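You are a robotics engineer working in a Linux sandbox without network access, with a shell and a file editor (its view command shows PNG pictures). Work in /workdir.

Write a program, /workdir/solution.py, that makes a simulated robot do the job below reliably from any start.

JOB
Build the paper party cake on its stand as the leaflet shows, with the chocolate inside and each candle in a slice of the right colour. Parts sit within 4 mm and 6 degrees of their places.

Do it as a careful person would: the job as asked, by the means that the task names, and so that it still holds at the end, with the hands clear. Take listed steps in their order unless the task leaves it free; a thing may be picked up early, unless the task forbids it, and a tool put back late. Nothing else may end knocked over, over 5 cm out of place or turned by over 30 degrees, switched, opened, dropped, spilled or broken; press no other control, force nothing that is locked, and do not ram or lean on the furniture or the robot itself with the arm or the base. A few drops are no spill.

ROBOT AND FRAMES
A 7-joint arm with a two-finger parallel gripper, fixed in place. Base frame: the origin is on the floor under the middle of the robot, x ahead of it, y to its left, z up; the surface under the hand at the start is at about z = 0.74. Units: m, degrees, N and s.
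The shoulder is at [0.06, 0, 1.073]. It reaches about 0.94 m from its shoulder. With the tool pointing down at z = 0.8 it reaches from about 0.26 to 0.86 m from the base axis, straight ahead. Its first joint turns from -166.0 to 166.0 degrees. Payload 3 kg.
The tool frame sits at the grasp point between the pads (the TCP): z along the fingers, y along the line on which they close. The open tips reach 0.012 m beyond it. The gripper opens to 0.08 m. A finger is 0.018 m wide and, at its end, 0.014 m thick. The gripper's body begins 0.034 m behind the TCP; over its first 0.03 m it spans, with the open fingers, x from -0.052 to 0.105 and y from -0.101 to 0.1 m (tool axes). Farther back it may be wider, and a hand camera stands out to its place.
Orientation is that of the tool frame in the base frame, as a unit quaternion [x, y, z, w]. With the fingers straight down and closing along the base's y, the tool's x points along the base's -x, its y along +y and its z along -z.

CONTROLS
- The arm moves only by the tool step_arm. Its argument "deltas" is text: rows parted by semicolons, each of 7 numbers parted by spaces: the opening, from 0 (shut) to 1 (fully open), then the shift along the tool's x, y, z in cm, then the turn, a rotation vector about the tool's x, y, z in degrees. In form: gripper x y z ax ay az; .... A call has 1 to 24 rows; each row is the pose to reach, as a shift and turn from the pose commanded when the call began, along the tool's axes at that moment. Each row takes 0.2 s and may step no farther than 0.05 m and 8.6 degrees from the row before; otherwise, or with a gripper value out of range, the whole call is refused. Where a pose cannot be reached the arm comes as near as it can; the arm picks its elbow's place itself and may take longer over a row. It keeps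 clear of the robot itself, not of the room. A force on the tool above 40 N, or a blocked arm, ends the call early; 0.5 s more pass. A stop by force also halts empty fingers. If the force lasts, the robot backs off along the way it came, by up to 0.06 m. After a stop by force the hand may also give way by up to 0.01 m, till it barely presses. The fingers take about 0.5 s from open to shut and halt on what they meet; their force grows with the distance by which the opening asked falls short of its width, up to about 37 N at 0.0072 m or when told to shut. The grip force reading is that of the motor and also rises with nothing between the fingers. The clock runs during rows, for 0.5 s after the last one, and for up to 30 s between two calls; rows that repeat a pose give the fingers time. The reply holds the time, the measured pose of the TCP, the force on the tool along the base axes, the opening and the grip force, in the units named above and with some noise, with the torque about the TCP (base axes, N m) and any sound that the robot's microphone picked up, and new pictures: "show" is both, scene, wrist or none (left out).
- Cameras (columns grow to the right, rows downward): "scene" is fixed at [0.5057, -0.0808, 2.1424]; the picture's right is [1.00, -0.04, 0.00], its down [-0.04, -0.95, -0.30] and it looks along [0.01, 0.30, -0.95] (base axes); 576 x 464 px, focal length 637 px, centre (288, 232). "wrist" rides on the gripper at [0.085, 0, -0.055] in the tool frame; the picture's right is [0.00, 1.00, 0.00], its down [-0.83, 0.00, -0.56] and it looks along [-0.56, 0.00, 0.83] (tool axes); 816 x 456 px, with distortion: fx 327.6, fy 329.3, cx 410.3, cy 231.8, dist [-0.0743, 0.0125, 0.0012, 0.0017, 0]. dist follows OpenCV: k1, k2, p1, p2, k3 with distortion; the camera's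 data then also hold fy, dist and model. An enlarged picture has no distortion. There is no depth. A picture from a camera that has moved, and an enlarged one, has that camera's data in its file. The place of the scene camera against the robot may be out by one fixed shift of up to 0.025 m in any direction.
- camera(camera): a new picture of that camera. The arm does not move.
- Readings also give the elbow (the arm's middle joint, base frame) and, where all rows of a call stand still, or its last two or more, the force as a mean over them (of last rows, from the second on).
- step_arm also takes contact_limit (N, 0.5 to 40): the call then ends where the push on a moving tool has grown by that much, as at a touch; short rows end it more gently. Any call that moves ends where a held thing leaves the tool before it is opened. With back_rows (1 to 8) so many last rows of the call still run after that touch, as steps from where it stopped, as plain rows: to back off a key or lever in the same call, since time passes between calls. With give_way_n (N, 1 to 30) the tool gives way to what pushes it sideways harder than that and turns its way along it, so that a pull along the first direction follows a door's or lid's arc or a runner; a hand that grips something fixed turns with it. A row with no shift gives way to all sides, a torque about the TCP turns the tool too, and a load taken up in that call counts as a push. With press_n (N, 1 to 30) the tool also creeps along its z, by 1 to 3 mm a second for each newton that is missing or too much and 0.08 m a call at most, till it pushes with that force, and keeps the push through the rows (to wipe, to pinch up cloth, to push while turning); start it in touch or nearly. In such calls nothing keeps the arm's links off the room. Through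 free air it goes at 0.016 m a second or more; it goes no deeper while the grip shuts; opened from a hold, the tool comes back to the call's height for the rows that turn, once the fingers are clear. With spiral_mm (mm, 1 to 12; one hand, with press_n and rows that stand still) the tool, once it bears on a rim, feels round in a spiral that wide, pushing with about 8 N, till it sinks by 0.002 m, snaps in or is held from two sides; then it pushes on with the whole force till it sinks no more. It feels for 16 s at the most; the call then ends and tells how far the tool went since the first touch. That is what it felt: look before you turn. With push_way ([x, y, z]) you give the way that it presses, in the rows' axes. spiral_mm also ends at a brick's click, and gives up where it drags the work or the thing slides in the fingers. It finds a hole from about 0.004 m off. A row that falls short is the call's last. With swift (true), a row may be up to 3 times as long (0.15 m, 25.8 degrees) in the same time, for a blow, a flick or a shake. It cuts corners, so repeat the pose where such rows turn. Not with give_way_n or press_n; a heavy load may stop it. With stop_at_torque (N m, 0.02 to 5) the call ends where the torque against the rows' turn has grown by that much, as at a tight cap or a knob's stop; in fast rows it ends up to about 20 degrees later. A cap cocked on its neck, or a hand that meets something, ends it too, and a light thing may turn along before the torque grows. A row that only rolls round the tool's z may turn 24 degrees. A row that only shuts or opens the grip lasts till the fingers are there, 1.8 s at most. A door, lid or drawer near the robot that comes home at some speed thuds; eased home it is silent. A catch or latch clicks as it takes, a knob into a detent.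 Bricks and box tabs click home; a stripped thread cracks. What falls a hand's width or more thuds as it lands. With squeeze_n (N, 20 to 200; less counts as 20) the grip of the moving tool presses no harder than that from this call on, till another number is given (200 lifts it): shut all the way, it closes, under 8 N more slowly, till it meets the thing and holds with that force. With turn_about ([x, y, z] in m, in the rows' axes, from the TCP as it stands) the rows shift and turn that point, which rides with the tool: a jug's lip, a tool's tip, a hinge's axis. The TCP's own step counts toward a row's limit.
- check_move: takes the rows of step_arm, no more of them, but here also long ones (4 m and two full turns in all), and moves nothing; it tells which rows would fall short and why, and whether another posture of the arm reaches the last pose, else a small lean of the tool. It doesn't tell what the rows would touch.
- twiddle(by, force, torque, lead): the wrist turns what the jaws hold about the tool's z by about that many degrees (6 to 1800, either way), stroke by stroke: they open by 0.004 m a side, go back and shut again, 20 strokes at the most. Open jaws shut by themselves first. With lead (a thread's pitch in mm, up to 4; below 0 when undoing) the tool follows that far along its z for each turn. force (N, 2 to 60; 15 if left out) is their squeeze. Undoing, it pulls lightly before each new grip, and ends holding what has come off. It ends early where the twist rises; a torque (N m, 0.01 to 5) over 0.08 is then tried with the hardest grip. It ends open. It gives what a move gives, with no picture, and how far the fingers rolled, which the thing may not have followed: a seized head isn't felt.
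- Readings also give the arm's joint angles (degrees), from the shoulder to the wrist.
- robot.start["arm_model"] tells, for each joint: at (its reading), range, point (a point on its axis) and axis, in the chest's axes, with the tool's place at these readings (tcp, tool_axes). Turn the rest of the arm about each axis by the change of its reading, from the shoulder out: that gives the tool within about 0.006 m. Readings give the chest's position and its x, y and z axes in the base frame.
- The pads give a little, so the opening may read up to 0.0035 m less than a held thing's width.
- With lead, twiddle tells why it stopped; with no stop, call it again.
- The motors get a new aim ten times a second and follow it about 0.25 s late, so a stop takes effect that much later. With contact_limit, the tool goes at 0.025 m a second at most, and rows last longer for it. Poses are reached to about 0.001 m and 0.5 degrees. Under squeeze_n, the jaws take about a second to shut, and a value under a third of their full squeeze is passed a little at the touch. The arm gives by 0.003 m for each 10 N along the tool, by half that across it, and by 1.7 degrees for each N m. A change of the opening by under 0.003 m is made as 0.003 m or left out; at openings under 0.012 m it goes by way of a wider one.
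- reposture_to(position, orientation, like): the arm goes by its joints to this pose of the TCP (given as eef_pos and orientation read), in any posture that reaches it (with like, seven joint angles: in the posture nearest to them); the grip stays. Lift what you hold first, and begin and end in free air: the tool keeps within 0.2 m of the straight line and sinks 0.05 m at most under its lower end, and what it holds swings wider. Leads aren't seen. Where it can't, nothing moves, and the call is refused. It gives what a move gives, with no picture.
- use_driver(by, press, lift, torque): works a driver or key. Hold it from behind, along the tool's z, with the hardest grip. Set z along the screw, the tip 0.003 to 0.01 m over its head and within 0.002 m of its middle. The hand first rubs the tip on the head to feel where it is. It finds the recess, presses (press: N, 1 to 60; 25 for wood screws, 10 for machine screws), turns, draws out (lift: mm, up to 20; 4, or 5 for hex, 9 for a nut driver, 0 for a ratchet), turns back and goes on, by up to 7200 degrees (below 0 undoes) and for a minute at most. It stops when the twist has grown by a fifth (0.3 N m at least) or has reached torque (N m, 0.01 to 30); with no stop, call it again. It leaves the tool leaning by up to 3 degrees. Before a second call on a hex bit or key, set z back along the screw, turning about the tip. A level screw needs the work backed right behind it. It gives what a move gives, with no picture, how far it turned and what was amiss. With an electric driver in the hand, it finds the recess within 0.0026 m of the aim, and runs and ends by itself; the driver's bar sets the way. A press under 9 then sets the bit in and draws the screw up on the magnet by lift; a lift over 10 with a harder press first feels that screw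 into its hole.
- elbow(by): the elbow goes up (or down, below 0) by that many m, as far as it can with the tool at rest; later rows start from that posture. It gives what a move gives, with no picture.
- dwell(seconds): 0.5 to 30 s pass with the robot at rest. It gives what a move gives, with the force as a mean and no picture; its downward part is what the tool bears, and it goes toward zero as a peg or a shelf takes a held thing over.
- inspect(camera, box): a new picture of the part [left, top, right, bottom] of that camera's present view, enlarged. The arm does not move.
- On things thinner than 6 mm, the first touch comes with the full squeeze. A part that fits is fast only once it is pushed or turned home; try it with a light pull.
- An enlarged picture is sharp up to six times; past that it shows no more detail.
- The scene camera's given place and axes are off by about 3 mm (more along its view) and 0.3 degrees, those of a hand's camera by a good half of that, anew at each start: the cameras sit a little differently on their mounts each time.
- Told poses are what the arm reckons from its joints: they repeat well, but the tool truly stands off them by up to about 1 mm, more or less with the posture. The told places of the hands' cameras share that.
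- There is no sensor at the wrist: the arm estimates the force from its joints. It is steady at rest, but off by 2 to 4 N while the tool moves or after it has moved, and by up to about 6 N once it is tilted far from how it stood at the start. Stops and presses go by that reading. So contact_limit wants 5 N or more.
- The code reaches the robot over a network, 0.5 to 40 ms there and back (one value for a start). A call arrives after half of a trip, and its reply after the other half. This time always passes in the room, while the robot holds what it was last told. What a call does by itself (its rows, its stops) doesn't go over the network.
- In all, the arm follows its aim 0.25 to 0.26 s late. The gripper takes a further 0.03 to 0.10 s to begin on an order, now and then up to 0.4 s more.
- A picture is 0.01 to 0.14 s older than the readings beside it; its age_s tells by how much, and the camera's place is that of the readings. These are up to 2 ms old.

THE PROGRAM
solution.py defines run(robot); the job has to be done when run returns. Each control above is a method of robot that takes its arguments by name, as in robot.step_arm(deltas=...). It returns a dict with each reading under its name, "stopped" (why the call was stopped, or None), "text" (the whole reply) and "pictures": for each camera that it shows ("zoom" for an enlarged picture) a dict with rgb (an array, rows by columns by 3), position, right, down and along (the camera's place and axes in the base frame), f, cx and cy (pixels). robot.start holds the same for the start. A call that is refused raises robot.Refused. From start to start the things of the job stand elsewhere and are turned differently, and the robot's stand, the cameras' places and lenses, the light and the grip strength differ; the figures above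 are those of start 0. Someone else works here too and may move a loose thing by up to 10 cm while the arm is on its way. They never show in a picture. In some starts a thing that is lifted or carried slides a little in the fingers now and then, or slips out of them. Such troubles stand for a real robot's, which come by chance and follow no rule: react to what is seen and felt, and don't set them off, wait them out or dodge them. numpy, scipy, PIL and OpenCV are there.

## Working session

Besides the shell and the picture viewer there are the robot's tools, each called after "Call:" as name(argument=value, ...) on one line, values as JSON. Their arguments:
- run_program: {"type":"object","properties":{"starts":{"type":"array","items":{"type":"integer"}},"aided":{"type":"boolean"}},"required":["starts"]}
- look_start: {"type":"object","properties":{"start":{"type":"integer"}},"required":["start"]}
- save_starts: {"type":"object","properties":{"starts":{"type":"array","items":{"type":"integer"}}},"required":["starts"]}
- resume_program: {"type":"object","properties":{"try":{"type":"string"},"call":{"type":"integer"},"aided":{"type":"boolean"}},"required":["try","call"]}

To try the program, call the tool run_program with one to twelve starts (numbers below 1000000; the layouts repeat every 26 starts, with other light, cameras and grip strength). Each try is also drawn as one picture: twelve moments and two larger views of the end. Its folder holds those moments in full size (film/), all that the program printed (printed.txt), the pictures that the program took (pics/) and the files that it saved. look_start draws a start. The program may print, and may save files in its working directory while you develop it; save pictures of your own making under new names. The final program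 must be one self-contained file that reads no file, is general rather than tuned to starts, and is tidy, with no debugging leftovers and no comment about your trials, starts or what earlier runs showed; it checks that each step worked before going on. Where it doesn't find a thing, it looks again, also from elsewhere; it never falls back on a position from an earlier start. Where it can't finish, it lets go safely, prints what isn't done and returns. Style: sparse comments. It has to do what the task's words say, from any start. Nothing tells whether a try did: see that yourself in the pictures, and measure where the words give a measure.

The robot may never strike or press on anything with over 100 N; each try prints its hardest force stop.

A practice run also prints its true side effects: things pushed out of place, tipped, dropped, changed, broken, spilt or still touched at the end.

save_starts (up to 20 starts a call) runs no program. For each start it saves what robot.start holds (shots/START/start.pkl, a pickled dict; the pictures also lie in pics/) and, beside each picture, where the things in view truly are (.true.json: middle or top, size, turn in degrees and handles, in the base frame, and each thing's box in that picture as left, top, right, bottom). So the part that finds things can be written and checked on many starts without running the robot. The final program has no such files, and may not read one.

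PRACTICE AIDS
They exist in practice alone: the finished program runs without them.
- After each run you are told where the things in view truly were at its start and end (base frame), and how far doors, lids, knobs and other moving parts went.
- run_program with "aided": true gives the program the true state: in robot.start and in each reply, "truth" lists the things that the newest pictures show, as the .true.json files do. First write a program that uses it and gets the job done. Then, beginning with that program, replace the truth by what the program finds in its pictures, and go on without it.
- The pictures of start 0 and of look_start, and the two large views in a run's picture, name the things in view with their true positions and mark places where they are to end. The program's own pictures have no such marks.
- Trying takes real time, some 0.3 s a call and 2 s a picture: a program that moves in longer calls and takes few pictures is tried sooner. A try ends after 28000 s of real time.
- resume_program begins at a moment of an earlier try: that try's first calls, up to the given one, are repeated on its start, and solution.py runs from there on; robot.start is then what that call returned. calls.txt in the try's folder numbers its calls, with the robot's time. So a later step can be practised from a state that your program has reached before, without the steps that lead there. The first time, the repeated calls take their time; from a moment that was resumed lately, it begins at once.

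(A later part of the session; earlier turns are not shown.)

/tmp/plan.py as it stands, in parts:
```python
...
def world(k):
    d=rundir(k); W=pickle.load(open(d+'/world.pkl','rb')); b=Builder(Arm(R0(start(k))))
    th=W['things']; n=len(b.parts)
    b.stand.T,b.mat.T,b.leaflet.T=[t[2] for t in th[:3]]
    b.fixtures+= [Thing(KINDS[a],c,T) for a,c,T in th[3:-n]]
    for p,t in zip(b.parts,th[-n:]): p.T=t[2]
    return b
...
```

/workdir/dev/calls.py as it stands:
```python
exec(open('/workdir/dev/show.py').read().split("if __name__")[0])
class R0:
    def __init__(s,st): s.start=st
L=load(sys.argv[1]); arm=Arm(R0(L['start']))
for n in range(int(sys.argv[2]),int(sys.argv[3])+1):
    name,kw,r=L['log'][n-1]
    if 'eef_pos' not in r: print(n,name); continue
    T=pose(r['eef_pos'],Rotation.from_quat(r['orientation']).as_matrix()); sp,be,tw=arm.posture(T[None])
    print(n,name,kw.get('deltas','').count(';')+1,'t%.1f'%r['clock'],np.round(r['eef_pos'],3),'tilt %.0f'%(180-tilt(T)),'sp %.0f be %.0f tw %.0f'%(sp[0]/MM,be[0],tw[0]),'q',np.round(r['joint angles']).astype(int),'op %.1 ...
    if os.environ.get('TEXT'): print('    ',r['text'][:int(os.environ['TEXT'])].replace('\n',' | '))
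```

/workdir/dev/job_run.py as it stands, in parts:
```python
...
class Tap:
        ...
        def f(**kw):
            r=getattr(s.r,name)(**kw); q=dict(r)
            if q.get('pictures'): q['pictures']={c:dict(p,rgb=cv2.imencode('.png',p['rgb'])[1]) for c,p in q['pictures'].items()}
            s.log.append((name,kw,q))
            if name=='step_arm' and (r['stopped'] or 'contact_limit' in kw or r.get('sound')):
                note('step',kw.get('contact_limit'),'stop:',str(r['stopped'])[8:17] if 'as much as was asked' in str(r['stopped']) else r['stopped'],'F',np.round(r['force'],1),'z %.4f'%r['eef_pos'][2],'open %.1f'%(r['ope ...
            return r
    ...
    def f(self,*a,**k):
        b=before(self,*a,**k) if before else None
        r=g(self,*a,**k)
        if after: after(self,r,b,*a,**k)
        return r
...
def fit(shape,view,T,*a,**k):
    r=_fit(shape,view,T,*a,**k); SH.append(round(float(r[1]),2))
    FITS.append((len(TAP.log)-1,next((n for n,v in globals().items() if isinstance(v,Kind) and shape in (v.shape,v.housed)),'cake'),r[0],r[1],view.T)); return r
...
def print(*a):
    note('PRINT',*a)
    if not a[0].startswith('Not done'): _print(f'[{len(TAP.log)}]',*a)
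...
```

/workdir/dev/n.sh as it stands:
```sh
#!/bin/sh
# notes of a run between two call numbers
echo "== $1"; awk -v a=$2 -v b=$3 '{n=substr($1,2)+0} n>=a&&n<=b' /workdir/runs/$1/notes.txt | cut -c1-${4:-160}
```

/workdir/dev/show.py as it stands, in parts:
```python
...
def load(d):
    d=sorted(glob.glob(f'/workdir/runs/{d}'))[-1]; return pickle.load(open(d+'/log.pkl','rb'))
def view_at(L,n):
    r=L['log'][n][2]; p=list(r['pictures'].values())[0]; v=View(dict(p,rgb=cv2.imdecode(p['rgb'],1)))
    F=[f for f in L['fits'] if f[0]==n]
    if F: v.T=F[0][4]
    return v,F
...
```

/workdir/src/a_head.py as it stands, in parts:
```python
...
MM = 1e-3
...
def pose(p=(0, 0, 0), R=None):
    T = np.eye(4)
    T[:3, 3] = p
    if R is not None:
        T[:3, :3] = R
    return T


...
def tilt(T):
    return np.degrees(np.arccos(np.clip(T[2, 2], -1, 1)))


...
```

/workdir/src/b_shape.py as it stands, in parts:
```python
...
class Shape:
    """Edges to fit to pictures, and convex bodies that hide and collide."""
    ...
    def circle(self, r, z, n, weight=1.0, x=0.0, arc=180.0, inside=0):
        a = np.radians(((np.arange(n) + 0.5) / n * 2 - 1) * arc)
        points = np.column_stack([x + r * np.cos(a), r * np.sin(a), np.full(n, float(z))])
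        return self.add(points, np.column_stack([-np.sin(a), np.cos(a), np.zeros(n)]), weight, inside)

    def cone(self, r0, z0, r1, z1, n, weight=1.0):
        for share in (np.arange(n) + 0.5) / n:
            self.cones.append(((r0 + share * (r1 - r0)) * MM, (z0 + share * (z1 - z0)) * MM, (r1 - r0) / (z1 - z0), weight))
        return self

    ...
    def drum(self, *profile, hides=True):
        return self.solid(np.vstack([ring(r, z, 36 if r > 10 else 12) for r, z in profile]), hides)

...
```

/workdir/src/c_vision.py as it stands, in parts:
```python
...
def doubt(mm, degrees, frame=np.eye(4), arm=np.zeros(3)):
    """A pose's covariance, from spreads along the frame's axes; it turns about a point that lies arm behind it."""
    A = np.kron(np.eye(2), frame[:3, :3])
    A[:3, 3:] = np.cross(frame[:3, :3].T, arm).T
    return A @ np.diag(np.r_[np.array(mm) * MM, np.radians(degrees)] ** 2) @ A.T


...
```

```bash
cd /workdir && dev/n.sh 033_start73 385 420 220; dev/n.sh 033_start71 225 300 200; dev/n.sh 033_start54 186 205 200
```

```text
== 033_start73
[385]  held [ 1.5 -0.  -0.4] [0.  0.6 0. ] [0.79, '..', 0.79] open 6.7/24.3
[385]  cake [0. 0. 0.] [0. 0. 0.]  [0.29]
[385]  left -0.7
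[388]  cake [-0.4 -0.1 -0.4] [0.  0.  0.1]  [0.43]
[388]  SITS pink slice True [-0.8  0.1 -0. ] tilt 0.0 yaw 0.0 [0.9, 0.92]
[388]  SITS pink slice True [-0.8  0.1 -0. ] tilt 0.0 yaw 0.0 []
[388] CHOOSE yellow candle cost 5.5 pitch 10 w 7 tip 32.0 r 0.81
[392]  sight [ 0.2 -0.5  0.1] [0.3 0.3 0.1] [0.93]
[394] step 6 stop: None F [-0.1  0.6 -0.3] z 0.7952 open 16.8 
[395]  sight [ 0.   0.3 -0.4] [ 0.2 -0.  -0. ] [0.92]
[396] step None stop: stopped in row 1: the force on the tool passed its limit at 40 N (the readings are from after the stop); the commanded pose is now the measured one F [-0.7  0.3 -0.2] z 0.7957 open 12.0 
[398] PRINT Trying again: the yellow candle was not gripped.
[398] CHOOSE yellow candle cost 5.5 pitch 10 w 7 tip 32.0 r 0.81
[401]  sight [ 0.  -0.1  0.6] [0.1 0.1 0. ] [0.62, 0.62, 0.63, 0.54]
[403] step 6 stop: None F [-1.1  1.8 -0.6] z 0.7950 open 16.8 
[404]  sight [-0.1  0.  -0.1] [ 0.3 -0.   0. ] [0.63, 0.55, 0.63, 0.6]
[409]  held [ 0.6  0.1 -2.3] [-0.1 -6.9 -0.2] [0.57, '..', 0.84] open 7.0/32.9
[409]  cake [ 0.6 -0.3  0.4] [ 0.   0.  -0.3] [0.6 0.2 0.4] [ 0.  0. -0.] [0.68, 0.89]
[410] step 8 stop: None F [-0.7  1.  -1.2] z 0.8715 open 7.0 
[411]  held [-0.6 -0.   1.1] [0.  0.8 0. ] [0.88, 0.88] open 7.0/32.7
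[411]  cake [ 0.1 -0.1 -0.2] [ 0.  0. -0.] [ 0.1  0.  -0.1] [-0.  -0.  -0.2] [0.63, 0.81]
[412] step 8 stop: None F [-1.   1.4 -1.4] z 0.8733 open 7.0 
[413]  held [-0.1  0.   0.1] [-0.  0. -0.] [0.92, 0.92] open 7.0/33.0
[413]  cake [ 0.  -0.1 -0. ] [0. 0. 0.] [ 0.  -0.2 -0. ] [-0. -0.  0.] [0.66, 0.87]
[414] step 6 stop: in row 6: F [-0.8  1.2  0.1] z 0.8547 open 7.0 
[415]  held [0.5 0.2 0.1] [-0.1  0.4 -0.1] [0.93, 0.93] open 7.0/33.1
[415]  cake [0. 0. 0.] [ 0.  0. -0.]  [0.32]
[416] step 10 stop: None F [-2.  -0.2  5.3] z 0.8542 open 7.0 
[417]  held [-0.3  0.1 -0.1] [-0.1 -0.3 -0.1] [0.91, 0.91] open 7.0/32.6
[417]  cake [0. 0. 0.] [ 0.  0. -0.]  [0.31]
[417]  left 0.9
[420]  cake [-0.2  0.4 -0.3] [ 0.   0.  -0.3]  [0.45]
[420]  SITS brown slice True [-0.3  0.   0. ] tilt 0.0 yaw -0.0 [0.93, 0.93]
[420]  SITS brown slice True [-0.3  0.   0. ] tilt 0.0 yaw -0.0 []
[420] CHOOSE yellow candle cost 7.7 pitch -30 w 7 tip 32.0 r 0.86
== 033_start71
[227]  pinch None tries 1 57.7/2.6N
[230]  held [-0.1  0.2  0.2] [-0.1  0.  -0.1] [0.77, '..', 0.77] open 57.7/2.6
[230]  cake [0.3 0.  0.2] [ 0.  0. -0.]  [0.76]
[231] step 8 stop: None F [-0.3 -0.9  2.4] z 0.8638 open 57.7 
[232]  held [-0.1  0.   0. ] [-0.1 -0.1 -0. ] [0.77, '..', 0.77] open 57.7/2.3
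[232]  cake [ 0.1 -0.1 -0. ] [0. 0. 0.]  [0.77]
[233] step 6 stop: None F [1.  0.8 2.7] z 0.8502 open 57.7 
[234]  held [-0.1  0.1 -0.2] [-0.1 -0.2 -0. ] [0.77, '..', 0.78] open 57.7/2.4
[234]  cake [-0.1 -0.2 -0.2] [0. 0. 0.]  [0.83]
[234]  left -0.5
[237]  cake [-0.1  0.4  0.5] [ 0.  0. -0.]  [0.77]
[237]  SITS  stand True [-0.2 -0.  -0.2] tilt 0.0 yaw 0.0 [0.86, 0.87]
[237]  SITS  stand True [-0.2 -0.  -0.2] tilt 0.0 yaw 0.0 []
[237] PRINT Trying again: no way to take the gold chocolate.
[240]  coverage chocolate 0.79
[240] PRINT Trying again: no way to take the gold chocolate.
[243]  coverage chocolate 0.77
[243] PRINT Trying again: no way to take the gold chocolate.
[249]  coverage chocolate 0.66
[249] CHOOSE gold star cost 0.4 pitch 0 w 7 tip 41.0 r 0.84
[249] CHOOSE gold star cost 0.4 pitch 0 w 7 tip 41.0 r 0.84
[253]  sight [ 0.8 -0.4  0.7] [ 0.2  0.6 -0.4] [0.88]
[255] step 6 stop: None F [-0.2 -0.5  2.3] z 0.8028 open 18.8 
[256]  sight [ 0.3 -0.3 -0.3] [ 0.2  0.2 -0.1] [0.83]
[260]  held [ 0.7 -0.2 -1.4] [-0.  -1.3 -0.1] [0.82, 0.83] open 7.3/31.5
[260]  cake [ 0.  -0.6 -0.5] [0.  0.  0.1] [ 0.3 -0.8  0. ] [-0.1 -0.   0.1] [0.73, 0.81]
[261] step 8 stop: None F [-0.3  0.6  3. ] z 0.8814 open 7.3 
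[262]  held [ 0.3 -0.1  0. ] [0.1 0.2 0.1] [0.87, 0.86] open 7.3/31.7
[262]  cake [-0.3 -0.2  0.2] [ 0.  0. -0.] [-0.2 -0.3  0.3] [-0. -0. -0.] [0.74, 0.81]
[263] step 6 stop: in row 6: F [1.2 1.5 2.4] z 0.8631 open 7.3 
[264]  held [-0.8  0.1  0.5] [-0.1 -0.2 -0.1] [0.88, 0.9] open 7.3/31.5
[264]  cake [ 0.1  0.3 -0.1] [0.  0.  0.1]  [0.71]
[265] step 10 stop: None F [0.2 0.8 7.1] z 0.8626 open 7.3 
[266]  held [0.1 0.1 0.1] [-0.   0.1 -0. ] [0.88, 0.89] open 7.3/31.4
[266]  cake [ 0. -0.  0.] [ 0.   0.  -0.1]  [0.73]
[266]  left 0.8
[269]  cake [ 0.1  0.1 -0.2] [0. 0. 0.]  [0.69]
[269] CHOOSE yellow candle cost 0.7 pitch 10 w 7 tip 32.0 r 0.86
[269] CHOOSE yellow candle cost 0.7 pitch 10 w 7 tip 32.0 r 0.86
[272]  sight [ 0.5 -0.2  0. ] [-0.5  0.7  0. ] [0.87]
[274] step 6 stop: None F [-0.2 -0.4  1.6] z 0.7944 open 17.1 
[275]  sight [0.1 0.4 0.2] [0.1 0.3 0.1] [0.83]
[276] step 8 stop: None F [ 0.5 -0.5  0.8] z 0.7945 open 17.1 
[277]  sight [-0.1 -0.4 -0. ] [-0.   0.1 -0. ] [0.85]
[282]  held [-1.7  0.   0.7] [-0.3 -0.4 -0.2] [0.82, 0.82] open 7.0/32.4
[282]  cake [ 0.2  0.6 -0.1] [ 0.   0.  -0.1] [0.8 0.4 0.4] [ 0.1 -0.2 -0.2] [0.74, 0.73]
[283] step 8 stop: None F [0.6 1.2 1.8] z 0.8756 open 7.0 
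[284]  held [ 0.1 -0.   0.1] [0.  0.3 0. ] [0.77, '..', 0.79] open 7.0/32.4
[284]  cake [-0.1 -0.   0. ] [0. 0. 0.] [-0.1 -0.2  0.2] [ 0.  -0.1 -0.1] [0.79, 0.76]
[285] step 6 stop: None F [ 0.  -0.5  2.3] z 0.8553 open 7.0 
[286]  held [ 1.   0.  -0.4] [-0.   0.2 -0. ] [0.73, '..', 0.73] open 7.0/32.4
[286]  cake [-0.1 -0.2 -0.1] [ 0.   0.  -0.1]  [0.64]
[286]  left 0.1
[289]  cake [ 0.1 -0.2  0.2] [0. 0. 0.]  [0.63]
[289] CHOOSE gold chocolate cost 14.4 pitch 40 w 28 tip 6.0 r 0.92
[293]  sight [-4.6 -1.6  2.8] [ 1.9 -0.9 -0.1] [0.07, 0.66, 0.82, 0.91]
[295] step 6 stop: None F [ 0.6 -1.3  2. ] z 0.7688 open 38.1 
[296]  sight [-0.1 -0.2  0.4] [-0.4 -1.1  0.1] [0.9]
== 033_start54
[186]  held [0. 0. 0.] [-0. -0. -0.] [0.8, '..', 0.8] open 56.7/2.7
[186]  cake [ 0.1 -0.2 -0.1] [ 0.  0. -0.]  [0.86]
[187] step 8 stop: None F [ 0.6  1.8 -1. ] z 0.8619 open 56.7 
[188]  held [-0. -0.  0.] [ 0. -0. -0.] [0.81, 0.81] open 56.7/2.6
[188]  cake [ 0.   0.1 -0. ] [ 0.  0. -0.]  [0.86]
[189] step 6 stop: None F [0.9 1.6 0.2] z 0.8484 open 56.7 
[190]  held [ 0.2 -0.1 -0.6] [0.1 0.1 0. ] [0.81, 0.81] open 56.7/3.4
[190]  cake [-0.2  0.  -0. ] [ 0.  0. -0.]  [0.89]
[190]  left -0.1
[193]  cake [0.  0.1 0.1] [0. 0. 0.]  [0.87]
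[193]  SITS  stand True [ 0.5  0.4 -0. ] tilt 0.1 yaw -0.0 [0.9, 0.91]
[193]  SITS  stand True [ 0.5  0.4 -0. ] tilt 0.1 yaw -0.0 []
[193] PRINT Trying again: no way to take the gold chocolate.
[196]  coverage chocolate 0.83
[196] CHOOSE gold chocolate cost 6.9 pitch 20 w 28 tip 6.0 r 0.88
[200]  sight [-1.1 -1.4  0.3] [0.  0.1 0. ] [0.9]
[202] step 6 stop: None F [ 1.   0.1 -0.1] z 0.7688 open 38.2 
[203]  sight [-0.2 -0.2  0.5] [0. 0. 0.] [0.87]
```

```bash
cd /workdir && dev/n.sh 033_start71 300 560 170 | grep -v "cake \[" | head -190
```

```text
== 033_start71
[301]  held [ 1.5 -0.1 -1.4] [-0.3 -0.2 -0.8] [0.81, 0.81] open 26.6/17.0
[302] step 8 stop: None F [-1.8 -2.4  2.6] z 0.8787 open 26.6 
[303]  held [-0.5 -0.2  0.1] [0.2 0.2 0.8] [0.85, 0.91] open 26.6/18.2
[304] step 8 stop: None F [-0.4  0.2  1.9] z 0.8794 open 26.6 
[305]  held [ 0.5  0.1 -0.3] [ 0.  -0.2  0.2] [0.81, 0.87] open 26.6/17.3
[306] step 6 stop: None F [-1.6 -1.3  5.1] z 0.8720 open 26.6 
[307]  held [-0.1 -0.   0.1] [-0.1  0.1 -0.2] [0.84, 0.92] open 26.6/17.4
[307]  left 0.6
[312]  coverage round tier box 0.11
[312] CHOOSE white lid cost 0.3 pitch 0 w 58 tip 8.5 r 0.69
[316]  sight [ 0.2  0.  -0.8] [0.6 0.2 0.1] [0.97]
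[318] step 6 stop: None F [0.4 0.1 2.5] z 0.7700 open 67.8 
[319]  sight [-0.5  0.1 -0.1] [0.1 0.1 0. ] [0.94]
[325]  pinch None tries 2 57.1/3.6N
[329]  held [-0.1 -0.6 -0.1] [-0.3  0.  -0. ] [0.9, 0.9] open 57.1/2.9
[330] step 8 stop: None F [0.  0.4 0.9] z 0.8810 open 57.1 
[331]  held [ 0.1  0.  -0. ] [-0. -0.  0.] [0.88, 0.88] open 57.1/3.3
[332] step 6 stop: None F [ 0.7 -0.4  3.5] z 0.8717 open 57.1 
[333]  held [ 0.1  0.  -0.2] [-0.  0. -0.] [0.91, 0.91] open 57.1/2.8
[333]  left -0.1
[336]  SITS teal round tier box True [ 0.1  0.2 -0.1] tilt 0.0 yaw -0.0 [0.86, 0.87]
[336]  SITS teal round tier box True [ 0.1  0.2 -0.1] tilt 0.0 yaw -0.0 []
[336] CHOOSE pink top tier cost 8.2 pitch -20 w 36 tip 7.0 r 0.91
[340]  sight [-0.9 -1.   0.1] [0. 0. 0.] [0.92]
[342] step 6 stop: None F [-0.1 -0.5  0.9] z 0.7619 open 46.2 
[343]  sight [-0.   0.4 -0.1] [0.  0.3 0. ] [0.93]
[352]  pinch None tries 3 35.0/3.5N
[356]  held [-0.7 -0.7 -0.5] [-0.1  0.2  0.2] [0.97, 0.97] open 35.0/3.8
[357] step 8 stop: None F [0.8 0.1 1.4] z 0.8994 open 35.0 
[358]  held [ 0.2  0.  -0.1] [-0. -0.  0.] [0.96, 0.96] open 35.0/3.2
[359] step 8 stop: None F [0.7 0.3 0. ] z 0.8993 open 35.0 
[360]  held [-0. -0.  0.] [ 0.  0. -0.] [0.96, 0.96] open 35.0/2.8
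[361] step 6 stop: None F [ 0.8 -0.5  3.2] z 0.8864 open 35.0 
[362]  held [-0.   0.  -0.5] [-0.  -0.1 -0. ] [0.06, 0.91] open 35.0/2.8
[362]  left 0.1
[365]  SITS white lid True [-0.4 -0.2  0.1] tilt 0.1 yaw 0.0 [0.92, 0.93]
[365]  SITS white lid True [-0.4 -0.2  0.1] tilt 0.1 yaw 0.0 []
[365] CHOOSE gold star cost 1.2 pitch -10 w 7 tip 41.0 r 0.73
[368]  sight [ 0.6 -0.3  0.8] [ 0.5 -0.  -0.3] [0.87]
[370] step 6 stop: None F [ 1.5 -0.7  1.1] z 0.8638 open 17.1 
[371]  sight [-0.2 -0.6  0.1] [0.8 0.2 0.2] [0.84]
[372] step 8 stop: None F [ 0.1 -0.3  0. ] z 0.8644 open 17.1 
[373]  sight [ 0.2 -0.   0.2] [-0.1 -0.  -0.1] [0.84]
[377]  held [-1.2 -0.7  0.4] [ 0.3 -0.9 -0.3] [0.85, 0.85] open 7.3/22.5
[378] step 8 stop: None F [-0.2 -0.8  1.1] z 0.9502 open 7.3 
[379]  held [ 0.5  0.  -0.1] [-0.   0.5 -0. ] [0.84, 0.84] open 7.3/22.2
[380] step 8 stop: None F [-0.1 -0.7  1.5] z 0.9497 open 7.3 
[381]  held [-0.1  0.   0.1] [-0.   0.1 -0. ] [0.83, 0.83] open 7.3/22.3
[382] step 6 stop: None F [-0.3 -0.8  2.7] z 0.9302 open 7.3 
[383]  held [0.5 0.1 0.2] [-0.1  0.6 -0. ] [0.86, 0.86] open 7.3/22.2
[383]  left -0.2
[386]  SITS pink top tier True [ 1.  -0.1 -0. ] tilt 0.0 yaw 0.6 [0.87, 0.89]
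[386]  SITS pink top tier True [ 1.  -0.1 -0. ] tilt 0.0 yaw 0.6 []
[386] CHOOSE blue candle cost 6.2 pitch 10 w 7 tip 32.0 r 0.80
[389]  sight [ 0.9  0.1 -0.1] [0.4 0.1 0.2] [0.9]
[391] step 6 stop: None F [-0.4 -0.4  2.4] z 0.7954 open 17.1 
[392]  sight [-0.3  0.2 -0.2] [ 0.2 -0.1  0. ] [0.81]
[397]  held [-1.6 -0.5  1.2] [-0.1  0.1 -0.1] [0.82, 0.82] open 6.7/32.3
[398] step 8 stop: None F [-0.1  0.7  1.1] z 0.8766 open 6.7 
[399]  held [0.2 0.  0. ] [-0.   0.3 -0. ] [0.78, '..', 0.81] open 6.7/32.9
[400] step 6 stop: None F [ 0.5 -0.9  1.9] z 0.8556 open 6.7 
[401]  held [ 0.9 -0.1 -0.6] [ 0.1 -0.3  0.1] [0.85, 0.86] open 6.7/32.9
[401]  left -0.5
[404]  SITS pink slice True [-1.9  0.5 -0. ] tilt 0.0 yaw -0.0 [0.83, 0.91]
[404]  SITS pink slice True [-1.9  0.5 -0. ] tilt 0.0 yaw -0.0 []
[404] CHOOSE blue candle cost 5.5 pitch -30 w 7 tip 32.0 r 0.78
[408]  sight [ 1.1  0.9 -0.8] [ 0.   0.  -0.1] [0.92]
[410] step 6 stop: None F [ 0.4 -0.3 -0.1] z 0.7961 open 16.8 
[411]  sight [-0.2  0.4 -0.1] [-0.2 -0.  -0.1] [0.92]
[415]  held [-0.8 -1.   0.5] [ 0.1 -0.3 -0.2] [0.51, '..', 0.8] open 6.4/24.2
[416] step 8 stop: None F [ 0.  -1.3  1.6] z 0.8768 open 6.4 
[417]  held [ 0.5 -0.1 -0.3] [ 0.   0.4 -0.1] [0.48, 0.81] open 6.4/24.9
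[418] step 6 stop: None F [ 0.7 -0.6  2.6] z 0.8558 open 6.4 
[419]  held [-1.2  0.   0.6] [-0.  -0.6  0. ] [0.24, 0.96] open 6.4/24.4
[419]  left -0.8
[422]  SITS pink slice True [-0.4 -1.6 -0.1] tilt 0.0 yaw 0.0 [0.83, 0.91]
[422]  SITS pink slice True [-0.4 -1.6 -0.1] tilt 0.0 yaw 0.0 []
[422] CHOOSE yellow candle cost 9.5 pitch 10 w 7 tip 32.0 r 0.78
[426]  sight [ 0.3  1.2 -0.2] [ 0.3  0.3 -0. ] [0.95]
[428] step 6 stop: None F [-0.5  0.3  0.6] z 0.8547 open 17.4 
[429]  sight [-0.3  0.3 -1. ] [-0.1  0.   0. ] [0.95]
[430] step 8 stop: None F [-0.4  0.3  0.7] z 0.8545 open 17.4 
[431]  sight [-0.1  0.2 -0.3] [-0.2 -0.2  0. ] [0.97]
[432] step 8 stop: None F [-0.5 -1.9  1.7] z 0.8537 open 17.4 
[433]  sight [-0.1  0.1  0. ] [ 0. -0.  0.] [0.96]
[438]  held [-0.1  0.2 -0.9] [-0.2 -1.1 -0.1] [0.71, '..', 0.75] open 7.0/27.0
[439] step 8 stop: None F [-1.3 -0.4  1.7] z 0.8145 open 7.0 
[440]  held [0.1 0.  0.3] [0.  0.6 0. ] [0.78, '..', 0.78] open 7.0/26.6
[441] step 6 stop: None F [0.  0.3 1.4] z 0.7941 open 7.0 
[442]  held [ 0.3 -0.1  0.2] [0.  0.6 0. ] [0.79, '..', 0.79] open 7.0/26.9
[442]  left -0.9
[445] CHOOSE blue candle cost 9.2 pitch -10 w 7 tip 40.0 r 0.84
[448]  sight [ 1.   0.4 -0.1] [0.1 0.3 0.1] [0.88]
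[450] step 6 stop: None F [-0.5 -0.5  1.9] z 0.8023 open 16.8 
[451]  sight [-0.2  0.4 -0.6] [-0.1  0.   0. ] [0.87]
[457]  held [-0.8 -0.6  0.8] [-0.   0.8  0. ] [0.8, 0.81] open 5.9/23.2
[458] step 8 stop: None F [-0.5 -0.9  2.2] z 0.8842 open 5.9 
[459]  held [-0.4 -0.1  0.1] [ 0.1 -0.7 -0.1] [0.82, 0.82] open 5.9/22.5
[460] step 8 stop: None F [-0.5 -1.4  1.4] z 0.8836 open 5.9 
[461]  held [ 1.1  0.  -0.1] [0.  1.3 0. ] [0.81, 0.81] open 5.9/22.6
[462] step 8 stop: None F [0.4 0.2 0.6] z 0.8836 open 5.9 
[463]  held [-0.9 -0.1  0.2] [ 0.1 -0.9 -0.1] [0.86, 0.86] open 5.9/22.8
[464] step 8 stop: None F [ 0.9 -0.5  1.9] z 0.8837 open 5.9 
[465]  held [-0.2 -0.   0. ] [ 0.  -0.3 -0. ] [0.84, 0.84] open 5.9/22.8
[466] step 6 stop: None F [-1.  -0.2  1.6] z 0.8630 open 5.9 
[467]  held [-0.6 -0.2 -0.1] [ 0.2 -1.1 -0.2] [0.91, 0.92] open 5.9/22.3
[467]  left -0.6
[470]  SITS pink slice True [ 0.5 -0.2 -0. ] tilt 0.0 yaw 0.0 [0.62, 0.88]
[470]  SITS pink slice True [ 0.5 -0.2 -0. ] tilt 0.0 yaw 0.0 []
[470] CHOOSE yellow candle cost 6.1 pitch -10 w 7 tip 32.0 r 0.81
[474]  sight [ 0.7 -0.1 -0.5] [0.4 0.1 0.3] [0.88]
[476] step 6 stop: None F [-0.4  0.1  1. ] z 0.7946 open 16.8 
[477]  sight [ 0.3  0.3 -0.7] [-0.1 -0.1 -0. ] [0.86]
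[483]  held [ 0.1 -0.4 -0.5] [ 0.1  1.3 -0.1] [0.81, 0.8] open 7.0/26.3
[484] step 8 stop: None F [ 0.8 -2.   1.7] z 0.8747 open 7.0 
[485]  held [-0.7  0.1  0. ] [-0.1 -0.9  0. ] [0.68, '..', 0.71] open 7.0/25.6
[486] step 8 stop: None F [-0.1 -0.7  1.5] z 0.8752 open 7.0 
[487]  held [ 1.3 -0.  -0.2] [ 0.1  1.5 -0. ] [0.71, '..', 0.72] open 7.0/25.9
[488] step 8 stop: None F [0.8 0.2 0.2] z 0.8754 open 7.0 
[489]  held [-1.2  0.1  0.2] [-0.1 -1.3  0.1] [0.76, '..', 0.76] open 7.0/26.5
[490] step 8 stop: None F [-1.3  0.4  1.9] z 0.8748 open 6.7 
[491]  held [-0.4 -0.1  0.5] [ 0.1  0.6 -0.1] [0.7, '..', 0.79] open 6.7/26.0
[492] step 8 stop: None F [-0.1  0.6  1.5] z 0.8748 open 6.7 
[493] step 6 stop: None F [ 0.  -0.4  1.7] z 0.8542 open 6.7 
[494]  held [ 1.8  0.  -0.8] [-0.1  0.6  0. ] [0.9, 0.9] open 6.7/26.1
[494]  left -0.6
[497]  SITS brown slice True [ 2.5 -0.1  0. ] tilt 0.0 yaw 0.0 [0.91, 0.91]
[497]  SITS brown slice True [ 2.5 -0.1  0. ] tilt 0.0 yaw 0.0 []
[497] CHOOSE yellow candle cost 8.2 pitch -10 w 7 tip 32.0 r 0.80
[501]  sight [ 0.1  0.  -0.7] [ 0.1 -0.2 -0. ] [0.86]
[503] step 6 stop: None F [-0.6 -0.4  1.9] z 0.7949 open 16.8 
[504]  sight [-0.   0.3 -0.8] [-1.4  0.6 -0. ] [0.9]
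[505] step 8 stop: None F [-0.4  0.1  1.4] z 0.7939 open 16.8 
[506]  sight [-0.3 -0.1 -0.1] [-0.2  0.1 -0. ] [0.87]
[511]  held [-2.2 -0.4  0.6] [ 0.  -1.6 -0. ] [0.61, 0.8] open 7.0/24.2
[512] step 8 stop: None F [-0.8 -0.3  1. ] z 0.8748 open 7.0 
[513]  held [-1.  -0.1  0.9] [0.1 1.  0. ] [0.72, '..', 0.79] open 7.0/24.3
[514] step 8 stop: None F [-0.1 -1.2  1.7] z 0.8756 open 7.0 
[515]  held [ 0.1 -0.   0. ] [ 0.  0. -0.] [0.82, 0.81] open 7.0/24.7
[516] step 6 stop: in row 4: F [-0.1 -1.7  1.9] z 0.8676 open 7.0 
[517]  held [ 0.8 -0.3 -0.5] [ 0.2 -0.1 -0.2] [0.87, 0.88] open 7.0/24.3
[517]  left 12.0
[518] PRINT Trying again: the yellow candle did not go home.
[520]  held [0.2 0.1 0.3] [-0.1  1.3  0.1] [0.85, 0.85] open 7.0/25.3
[521] step 8 stop: None F [-0.5 -0.2  1.1] z 0.8751 open 7.0 
[522]  held [-0.6  0.1  0.1] [-0.1 -0.7  0.1] [0.78, '..', 0.79] open 7.0/24.7
[523] step 6 stop: None F [ 0.  -1.6  1.1] z 0.8549 open 7.0 
[524]  held [ 1.  -0.  -0.5] [0.  0.1 0. ] [0.85, 0.85] open 7.0/24.6
[524]  left -0.1
[527]  SITS brown slice True [ 0.5 -1.  -0. ] tilt 0.0 yaw -0.0 [0.85, 0.87]
[527]  SITS brown slice True [ 0.5 -1.  -0. ] tilt 0.0 yaw -0.0 []
[527] CHOOSE yellow candle cost 10.4 pitch 10 w 7 tip 32.0 r 0.85
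[531]  sight [1.1 0.1 0.4] [-0.1  0.8  0.3] [0.92]
[533] step 6 stop: None F [-1.2 -0.3  1.7] z 0.7951 open 17.1 
[534]  sight [-0.4  0.  -0.4] [ 0.1  0.3 -0. ] [0.84]
[539]  held [-1.2 -0.5  0. ] [-0.  -1.1 -0.1] [0.71, '..', 0.71] open 6.7/25.5
[540] step 8 stop: None F [-1.  -1.3  1.6] z 0.8750 open 6.7 
[541]  held [-0.2 -0.   0.5] [0.  0.6 0. ] [0.75, '..', 0.75] open 6.7/25.6
[542] step 6 stop: None F [-0.6 -1.1  3.8] z 0.8550 open 6.7 
[543]  held [ 1.   0.  -0.1] [-0.1  0.7 -0. ] [0.76, '..', 0.76] open 6.7/25.2
[543]  left -0.2
[546]  SITS brown slice True [0.5 0.  0. ] tilt 0.0 yaw 0.0 [0.8, 0.8]
[546]  SITS brown slice True [0.5 0.  0. ] tilt 0.0 yaw 0.0 []
[546] REVIEW
[549]  SITS  stand True [1.6 0.6 0.8] tilt 2.2 yaw 0.6 [0.72]
[549]  SITS  stand True [1. 0. 0.] tilt 0.9 yaw -1.1 [0.84]
[549]  SITS  stand True [ 0.2 -0.6  1.4] tilt 1.4 yaw -0.0 [0.69]
[549]  SITS  stand True [ 0.7 -0.   1.1] tilt 0.3 yaw -0.6 [0.83]
[549]  SITS  stand True [ 0.6 -1.6  0.3] tilt 0.5 yaw -0.8 [0.86]
[549]  SITS  stand True [0.7 1.3 0.7] tilt 0.7 yaw -0.1 [0.81]
[549]  SITS  stand True [-0.4 -0.5 -0.6] tilt 0.7 yaw 0.0 [0.85]
[549]  SITS teal round tier box True [-0.4 -1.3  0.6] tilt 0.3 yaw 0.0 [0.88]
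[549]  SITS white lid True [-0.3 -0.8  0.2] tilt 0.8 yaw 0.0 [0.9]
[549]  SITS pink top tier True [-0.4 -1.5 -0.4] tilt 0.0 yaw 4.0 [0.69, 0.19, 0.55]
[549]  SITS pink slice True [-0.6  1.1 -0.1] tilt 0.0 yaw -0.0 [0.82]
[549]  SITS pink slice True [-1.5 -0.1 -0. ] tilt 0.0 yaw 0.0 [0.73]
[549]  SITS pink slice True [-0.  -0.5 -0.2] tilt 0.0 yaw -0.0 [0.69]
[549]  SITS brown slice True [ 0.2  0.4 -0.2] tilt 0.0 yaw 0.0 [0.77]
[549]  SITS brown slice True [ 2.4 -0.1 -0.1] tilt 0.0 yaw -0.0 [0.7]
[549]  SITS brown slice True [ 0.8 -0.3 -0.1] tilt 0.0 yaw 0.0 [0.85]
```

```bash
cd /workdir && cat dev/show.py | head -40; python3 dev/calls.py 033_start73 388 408 | cut -c1-260; python3 dev/show.py 033_start73 392 395 401 404
```

```text
exec(open('/workdir/dev/lib.py').read())
def load(d):
    d=sorted(glob.glob(f'/workdir/runs/{d}'))[-1]; return pickle.load(open(d+'/log.pkl','rb'))
def view_at(L,n):
    r=L['log'][n][2]; p=list(r['pictures'].values())[0]; v=View(dict(p,rgb=cv2.imdecode(p['rgb'],1)))
    F=[f for f in L['fits'] if f[0]==n]
    if F: v.T=F[0][4]
    return v,F
if __name__=='__main__':
    L=load(sys.argv[1]); ims=[];lab=[]; raw='raw' in sys.argv
    for n in [int(a)-1 for a in sys.argv[2:] if a.isdigit()]:
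        v,F=view_at(L,n); best={}
        for _,name,T,sh,_ in F:
            if name!='cake' and sh>best.get(name,(0,-1))[1]: best[name]=(T,sh)
        im=v.rgb if raw else draw(v,[(globals()[k].shape,T) for k,(T,sh) in best.items()])
        ims.append(cv2.resize(im,(816,456))); lab.append(f'{n+1} '+' '.join(f'{k} {s:.2f}' for k,(T,s) in best.items()))
    sheet(ims,'/tmp/a.png',cols=2,labels=lab,scale=0.8 if len(ims)>2 else 0.9)
388 inspect
389 step_arm 20 t498.0 [0.73  0.337 0.919] tilt 7 sp 36 be 72 tw 17 q [ 34  51 -11  63   4  72 -31] op 12.7/0.0 F [-1.2  0.4 -2.3]  
390 step_arm 10 t500.5 [0.752 0.307 0.839] tilt 10 sp 31 be 66 tw -6 q [ 32  59 -10  61   1  66 -55] op 12.7/0.1 F [-0.3  1.  -1.6]  
391 step_arm 2 t501.4 [0.752 0.307 0.839] tilt 10 sp 31 be 66 tw -6 q [ 32  59 -10  61   1  66 -55] op 16.8/0.0 F [-0.4  1.  -1.5]  
392 inspect
393 step_arm 2 t502.4 [0.753 0.307 0.839] tilt 10 sp 29 be 67 tw -6 q [ 32  60 -10  59   1  67 -55] op 16.8/0.1 F [-0.7  1.1 -1.7]  
394 step_arm 4 t504.9 [0.753 0.307 0.795] tilt 10 sp 26 be 64 tw -6 q [ 31  64 -10  58   1  64 -55] op 16.8/0.0 F [-0.1  0.6 -0.3]  
395 inspect
396 step_arm 2 t506.0 [0.754 0.307 0.796] tilt 10 sp 25 be 65 tw -7 q [ 31  64 -10  58   1  64 -55] op 12.0/0.1 F [-0.7  0.3 -0.2] stopped in row 1: the force on the tool passed its limit at  
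397 step_arm 2 t507.1 [0.754 0.307 0.795] tilt 10 sp 26 be 65 tw -7 q [ 31  64  -9  58   1  64 -55] op 16.8/0.0 F [-0.7  0.7  0.2]  
398 step_arm 4 t508.4 [0.753 0.306 0.839] tilt 10 sp 29 be 67 tw -7 q [ 31  60  -9  60   0  67 -56] op 16.8/0.1 F [-1.   0.5 -1.8]  
399 step_arm 6 t510.8 [0.753 0.306 0.839] tilt 9 sp 31 be 66 tw -7 q [ 31  59 -10  61   0  66 -55] op 16.8/0.1 F [-1.   0.4 -1.4]  
400 step_arm 2 t511.7 [0.753 0.306 0.839] tilt 9 sp 31 be 66 tw -7 q [ 31  59 -10  61   0  66 -55] op 16.8/0.0 F [-1.   0.6 -1.5]  
401 inspect
402 step_arm 2 t512.8 [0.754 0.308 0.839] tilt 9 sp 30 be 66 tw -7 q [ 31  59  -9  60   1  66 -55] op 16.8/0.1 F [-1.2  0.1 -1.3]  
403 step_arm 4 t515.3 [0.753 0.307 0.795] tilt 9 sp 27 be 64 tw -7 q [ 30  64  -9  58   0  64 -55] op 16.8/0.0 F [-1.1  1.8 -0.6]  
404 inspect
405 step_arm 2 t516.9 [0.753 0.307 0.795] tilt 9 sp 27 be 64 tw -7 q [ 30  64  -9  58   0  64 -55] op 7.0/32.8 F [-1.2  1.9 -0.5]  
406 step_arm 5 t518.4 [0.753 0.307 0.815] tilt 9 sp 29 be 65 tw -7 q [ 31  62  -9  59   0  65 -55] op 7.0/32.3 F [-0.6  1.7 -2.2]  
407 step_arm 20 t523.0 [0.534 0.489 0.965] tilt 10 sp 112 be 61 tw -30 q [ 47  30   1  92 -12  60 -74] op 7.0/32.5 F [ 0.1  0.5 -1.1]  
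408 step_arm 6 t524.7 [0.534 0.488 0.883] tilt 11 sp 121 be 52 tw -28 q [ 47  36   1  94 -14  52 -72] op 7.0/32.9 F [-1.   1.1 -1.4]  
```

View /tmp/a.png

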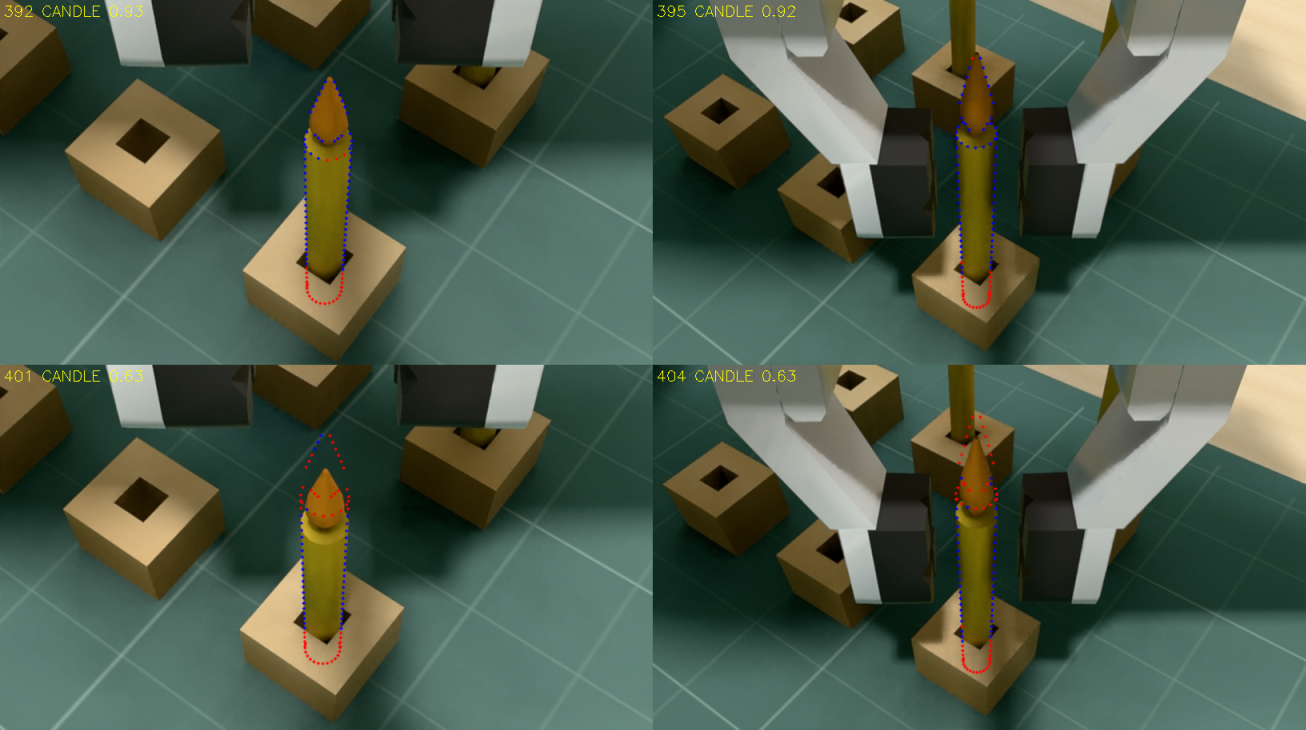

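```bash
cd /workdir && cat > /tmp/ch.py <<'E'
exec(open('/workdir/dev/show.py').read().split("if __name__")[0])
for run in sys.argv[1:]:
    L=load(run); W=pickle.load(open(f'/workdir/runs/{run}/world.pkl','rb'))
    mat=[T for n,c,T in W['things'] if n=='mat'][0]
    print(run,'world',[((inv(mat)@T)[:3,3]/MM).round(1).tolist()+[round(tilt(T),1)] for n,c,T in W['things'] if n=='chocolate'])
    by={}
    for n,name,T,sh,VT in L['fits']:
        if name=='CHOCOLATE' and sh>0.55: by.setdefault(n,[]).append((sh,T,VT))
    for n in sorted(by)[:6]:
        for sh,T,VT in sorted(by[n],key=lambda r:-r[0])[:4]:
            print('  ',n+1,'%.2f'%sh,((inv(mat)@T)[:3,3]/MM).round(1),'tilt %.1f'%tilt(T),'dist %.2f'%norm(VT[:3,3]-T[:3,3]))
E
OMP_NUM_THREADS=1 python3 /tmp/ch.py 033_start54 033_start59 033_start71 033_start58
```

```text
033_start54 world [[339.1, 75.7, -6.9, np.float64(3.2)]]
   26 0.95 [339.1  75.7  -6.9] tilt 3.2 dist 0.42
   26 0.88 [337.9  73.9  -4.9] tilt 6.5 dist 0.41
   26 0.70 [335.  71.   0.] tilt 1.3 dist 0.41
   196 0.96 [335.1  71.5  -0.1] tilt 0.4 dist 0.24
   200 0.90 [334.   70.1   0.3] tilt 0.4 dist 0.14
   203 0.87 [333.8  69.9   0.7] tilt 0.4 dist 0.12
   208 0.84 [ -0.6   0.3 118.8] tilt 5.1 dist 0.12
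   208 0.82 [ -0.6   0.3 118.7] tilt 4.1 dist 0.12
   208 0.82 [ -0.5   0.1 118.8] tilt 3.1 dist 0.12
   208 0.76 [ -0.6   0.3 118.3] tilt 1.9 dist 0.12
   210 0.89 [ -0.2   0.6 111. ] tilt 0.3 dist 0.12
   210 0.89 [ -0.2   0.6 111. ] tilt 0.3 dist 0.12
033_start59 world [[323.5, 71.8, -6.8, np.float64(2.2)]]
   26 0.94 [323.5  71.8  -6.8] tilt 2.2 dist 0.41
   26 0.84 [322.1  69.5  -4.2] tilt 5.5 dist 0.41
   26 0.63 [320.1  66.9   0. ] tilt 1.2 dist 0.40
   212 0.92 [320.7  66.8  -0.6] tilt 0.4 dist 0.24
   216 0.91 [319.4  64.9  -0.2] tilt 0.3 dist 0.13
   219 0.90 [319.6  65.2   0.4] tilt 0.4 dist 0.11
   224 0.88 [  0.5   0.6 122.2] tilt 0.5 dist 0.11
   224 0.88 [  0.5   0.6 122.2] tilt 0.5 dist 0.11
   226 0.87 [  0.7  -0.8 109.8] tilt 3.8 dist 0.11
   226 0.84 [  0.8  -1.  110. ] tilt 4.6 dist 0.11
   226 0.80 [  0.    0.3 109.1] tilt 1.0 dist 0.12
   226 0.79 [  0.2   0.  109.4] tilt 0.9 dist 0.11
033_start71 world [[336.4, 74.7, -7.2, np.float64(3.1)]]
   28 0.94 [336.4  74.7  -7.2] tilt 3.1 dist 0.42
   28 0.81 [334.9  72.   -4.2] tilt 7.7 dist 0.41
   28 0.64 [333.1  69.2   0.1] tilt 1.2 dist 0.41
   240 0.70 [326.7  67.1   9.4] tilt 66.1 dist 0.23
   240 0.66 [336.3  62.8   8.9] tilt 64.8 dist 0.23
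   240 0.61 [335.9  61.9  10.2] tilt 66.2 dist 0.23
   240 0.61 [326.6  66.6  10. ] tilt 65.5 dist 0.23
   243 0.97 [336.3  74.1  -5.1] tilt 0.7 dist 0.27
   243 0.59 [336.3  73.1  -4.9] tilt 32.0 dist 0.27
   246 0.61 [335.8  61.9  10. ] tilt 65.4 dist 0.23
   246 0.59 [335.7  61.2  10.3] tilt 64.7 dist 0.23
   246 0.59 [326.   65.7  10.4] tilt 64.7 dist 0.23
   246 0.57 [325.3  64.5  11.5] tilt 65.0 dist 0.23
   249 0.94 [336.6  75.5  -7.5] tilt 2.9 dist 0.42
   249 0.91 [337.   76.4  -7.1] tilt 10.5 dist 0.42
   249 0.91 [336.9  76.1  -6.6] tilt 11.5 dist 0.42
   249 0.91 [336.7  75.6  -6.1] tilt 11.5 dist 0.42
   293 0.91 [332.8  68.   -1.2] tilt 4.4 dist 0.14
   293 0.82 [332.3  67.6  -2.9] tilt 3.8 dist 0.15
   293 0.66 [332.7  65.1  -6.3] tilt 5.7 dist 0.15
033_start58 world [[374.4, 85.9, -0.3, np.float64(1.3)]]
   27 0.91 [377.7  89.3  -4.7] tilt 2.1 dist 0.44
   27 0.90 [377.5  89.3  -4.5] tilt 1.2 dist 0.44
   27 0.87 [376.7  87.9  -3.3] tilt 4.1 dist 0.43
   27 0.80 [374.4  85.9  -0.3] tilt 1.3 dist 0.43
   210 0.90 [372.6  83.9  -0. ] tilt 1.3 dist 0.13
   213 0.86 [372.9  84.1   0.4] tilt 1.3 dist 0.11
   218 0.85 [  0.9  -0.1 122.4] tilt 0.5 dist 0.11
   218 0.79 [  1.1  -0.3 123.1] tilt 0.3 dist 0.11
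   220 0.92 [  0.6   0.1 111.1] tilt 0.5 dist 0.11
   220 0.86 [  0.6  -0.1 111.4] tilt 0.4 dist 0.11
   222 0.86 [  0.4   0.1 105.1] tilt 6.1 dist 0.11
   222 0.85 [  0.5   0.1 105. ] tilt 4.2 dist 0.11
   222 0.85 [  0.5   0.1 105. ] tilt 5.1 dist 0.11
   222 0.84 [  0.6   0.  105. ] tilt 3.2 dist 0.11
```

```bash
cd /workdir && python3 dev/show.py 033_start71 239 240 243 249; python3 - <<'E'
exec(open('/workdir/dev/show.py').read().split("if __name__")[0])
run='033_start71'
L=load(run); W=pickle.load(open(f'/workdir/runs/{run}/world.pkl','rb'))
mat=[T for n,c,T in W['things'] if n=='mat'][0]
for n,name,T,sh,VT in L['fits']:
    if n+1==240 and tilt(T)<30: print(name,'%.2f'%sh,((inv(mat)@T)[:3,3]/MM).round(1),'tilt %.1f'%tilt(T))
E
```

```text
CHOCOLATE 0.53 [333.8  69.4  -0.1] tilt 0.9
```

View /tmp/a.png

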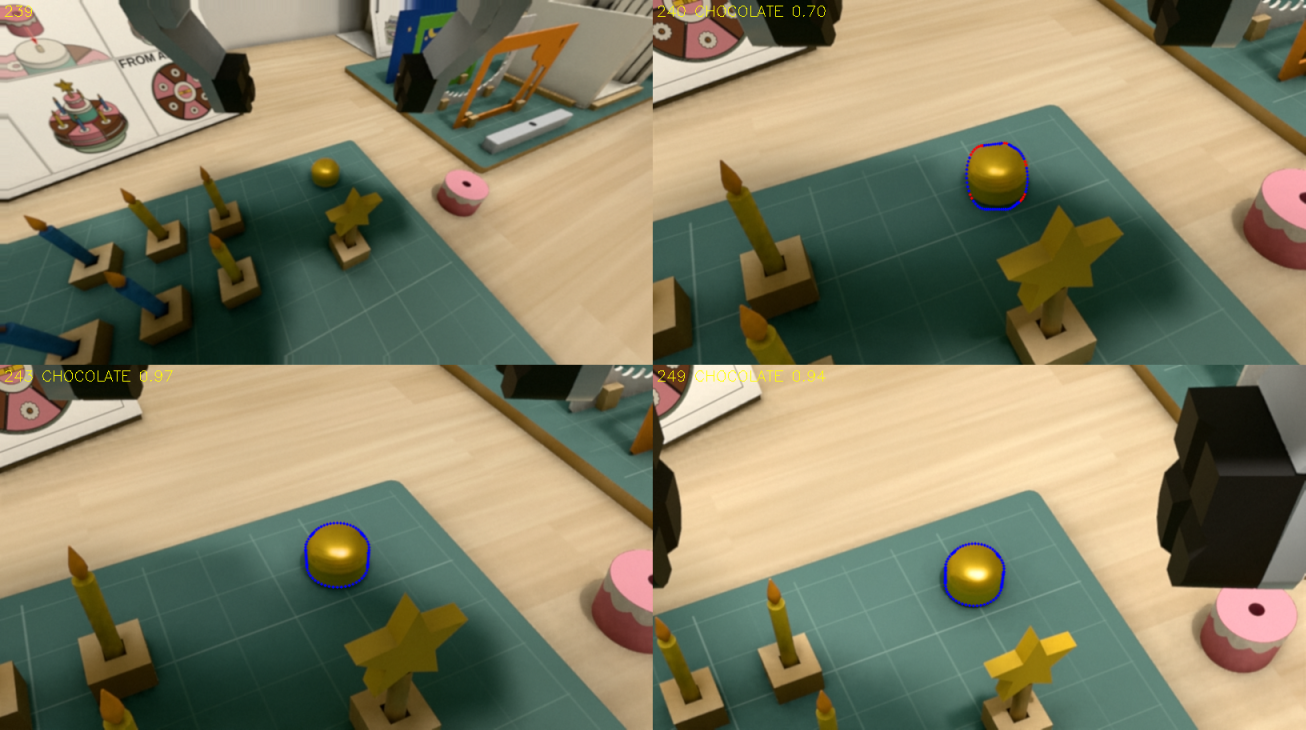

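```bash
cd /workdir && cat > /tmp/ch2.py <<'E'
exec(open('/workdir/dev/show.py').read().split("if __name__")[0])
def choc(profile):
    shape = Shape(smooth=True)
    for low, high, n in zip(profile, profile[1:], (10, 4, 5)):
        shape.cone(*low, *high, n)
    for r, z in profile:
        shape.circle(r, z, 48, 0.7)
    return shape.drum(*profile)
P0=np.array(((14, 0), (14.2, 11), (11.95, 14.9), (2.45, 19.6)))
cases=[]
for run in sorted(os.path.basename(d) for d in glob.glob('/workdir/runs/033_*')+glob.glob('/workdir/runs/030_*')):
    L=load(run); W=pickle.load(open(f'/workdir/runs/{run}/world.pkl','rb'))
    mat=[T for n,c,T in W['things'] if n=='mat'][0]
    by={}
    for n,name,T,sh,VT in L['fits']:
        if name=='CHOCOLATE' and sh>0.75 and abs((inv(mat)@T)[2,3])<0.008 and tilt(T)<5: by.setdefault(n,[]).append((sh,T,VT))
    for n in sorted(by)[:3]:
        sh,T,VT=max(by[n],key=lambda r:r[0]); v,_=view_at(L,n)
        e=v.eye; p=T[:3,3]; p=e+(p-e)*(mat[2,3]-e[2])/(p[2]-e[2])
        cases.append((run,v,pose(p),norm(p-e)))
pickle.dump(cases,open('/tmp/choc_cases.pkl','wb')) if 0 else None
def score(P):
    s=choc([tuple(x) for x in P])
    return np.array([fit(s,v,T,doubt((3,3,0.4),(0.3,0.3,1)),(),(2,1.2,0.7,0.5))[1] for _,v,T,_ in cases])
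d=np.array([c[3] for c in cases]); far=d>0.2
print(len(cases),far.sum())
for k in (1,0.99,0.98,0.97,0.96):
    r=score(P0*k); print(k,r[far].mean().round(3),r[far].min().round(2),r[~far].mean().round(3),r[~far].min().round(2))
P=P0*0.985; best=score(P); f=lambda r:r[far].mean()+r[~far].mean()
for it in range(2):
  for i,j in ((0,0),(1,0),(2,0),(3,0),(1,1),(2,1),(3,1)):
    for dl in (0.25,-0.25) if it==0 else (0.12,-0.12):
        for rep in range(4):
            Q=P.copy(); Q[i,j]+=dl; r=score(Q)
            if f(r)>f(best)+0.002: P,best=Q,r
            else: break
  print(P.round(2).tolist(),best[far].mean().round(3),best[far].min().round(2),best[~far].mean().round(3),best[~far].min().round(2))
E
OMP_NUM_THREADS=1 timeout 550 python3 /tmp/ch2.py
```

```text
42 17
1 0.719 0.6 0.898 0.84
0.99 0.811 0.72 0.877 0.82
0.98 0.917 0.76 0.81 0.69
0.97 0.903 0.55 0.635 0.51
0.96 0.781 0.46 0.531 0.35
[[13.79, 0.0], [13.99, 11.08], [11.52, 14.68], [2.41, 19.31]] 0.889 0.82 0.848 0.74
[[13.79, 0.0], [13.99, 11.2], [11.52, 14.68], [2.41, 19.31]] 0.881 0.81 0.858 0.75
```

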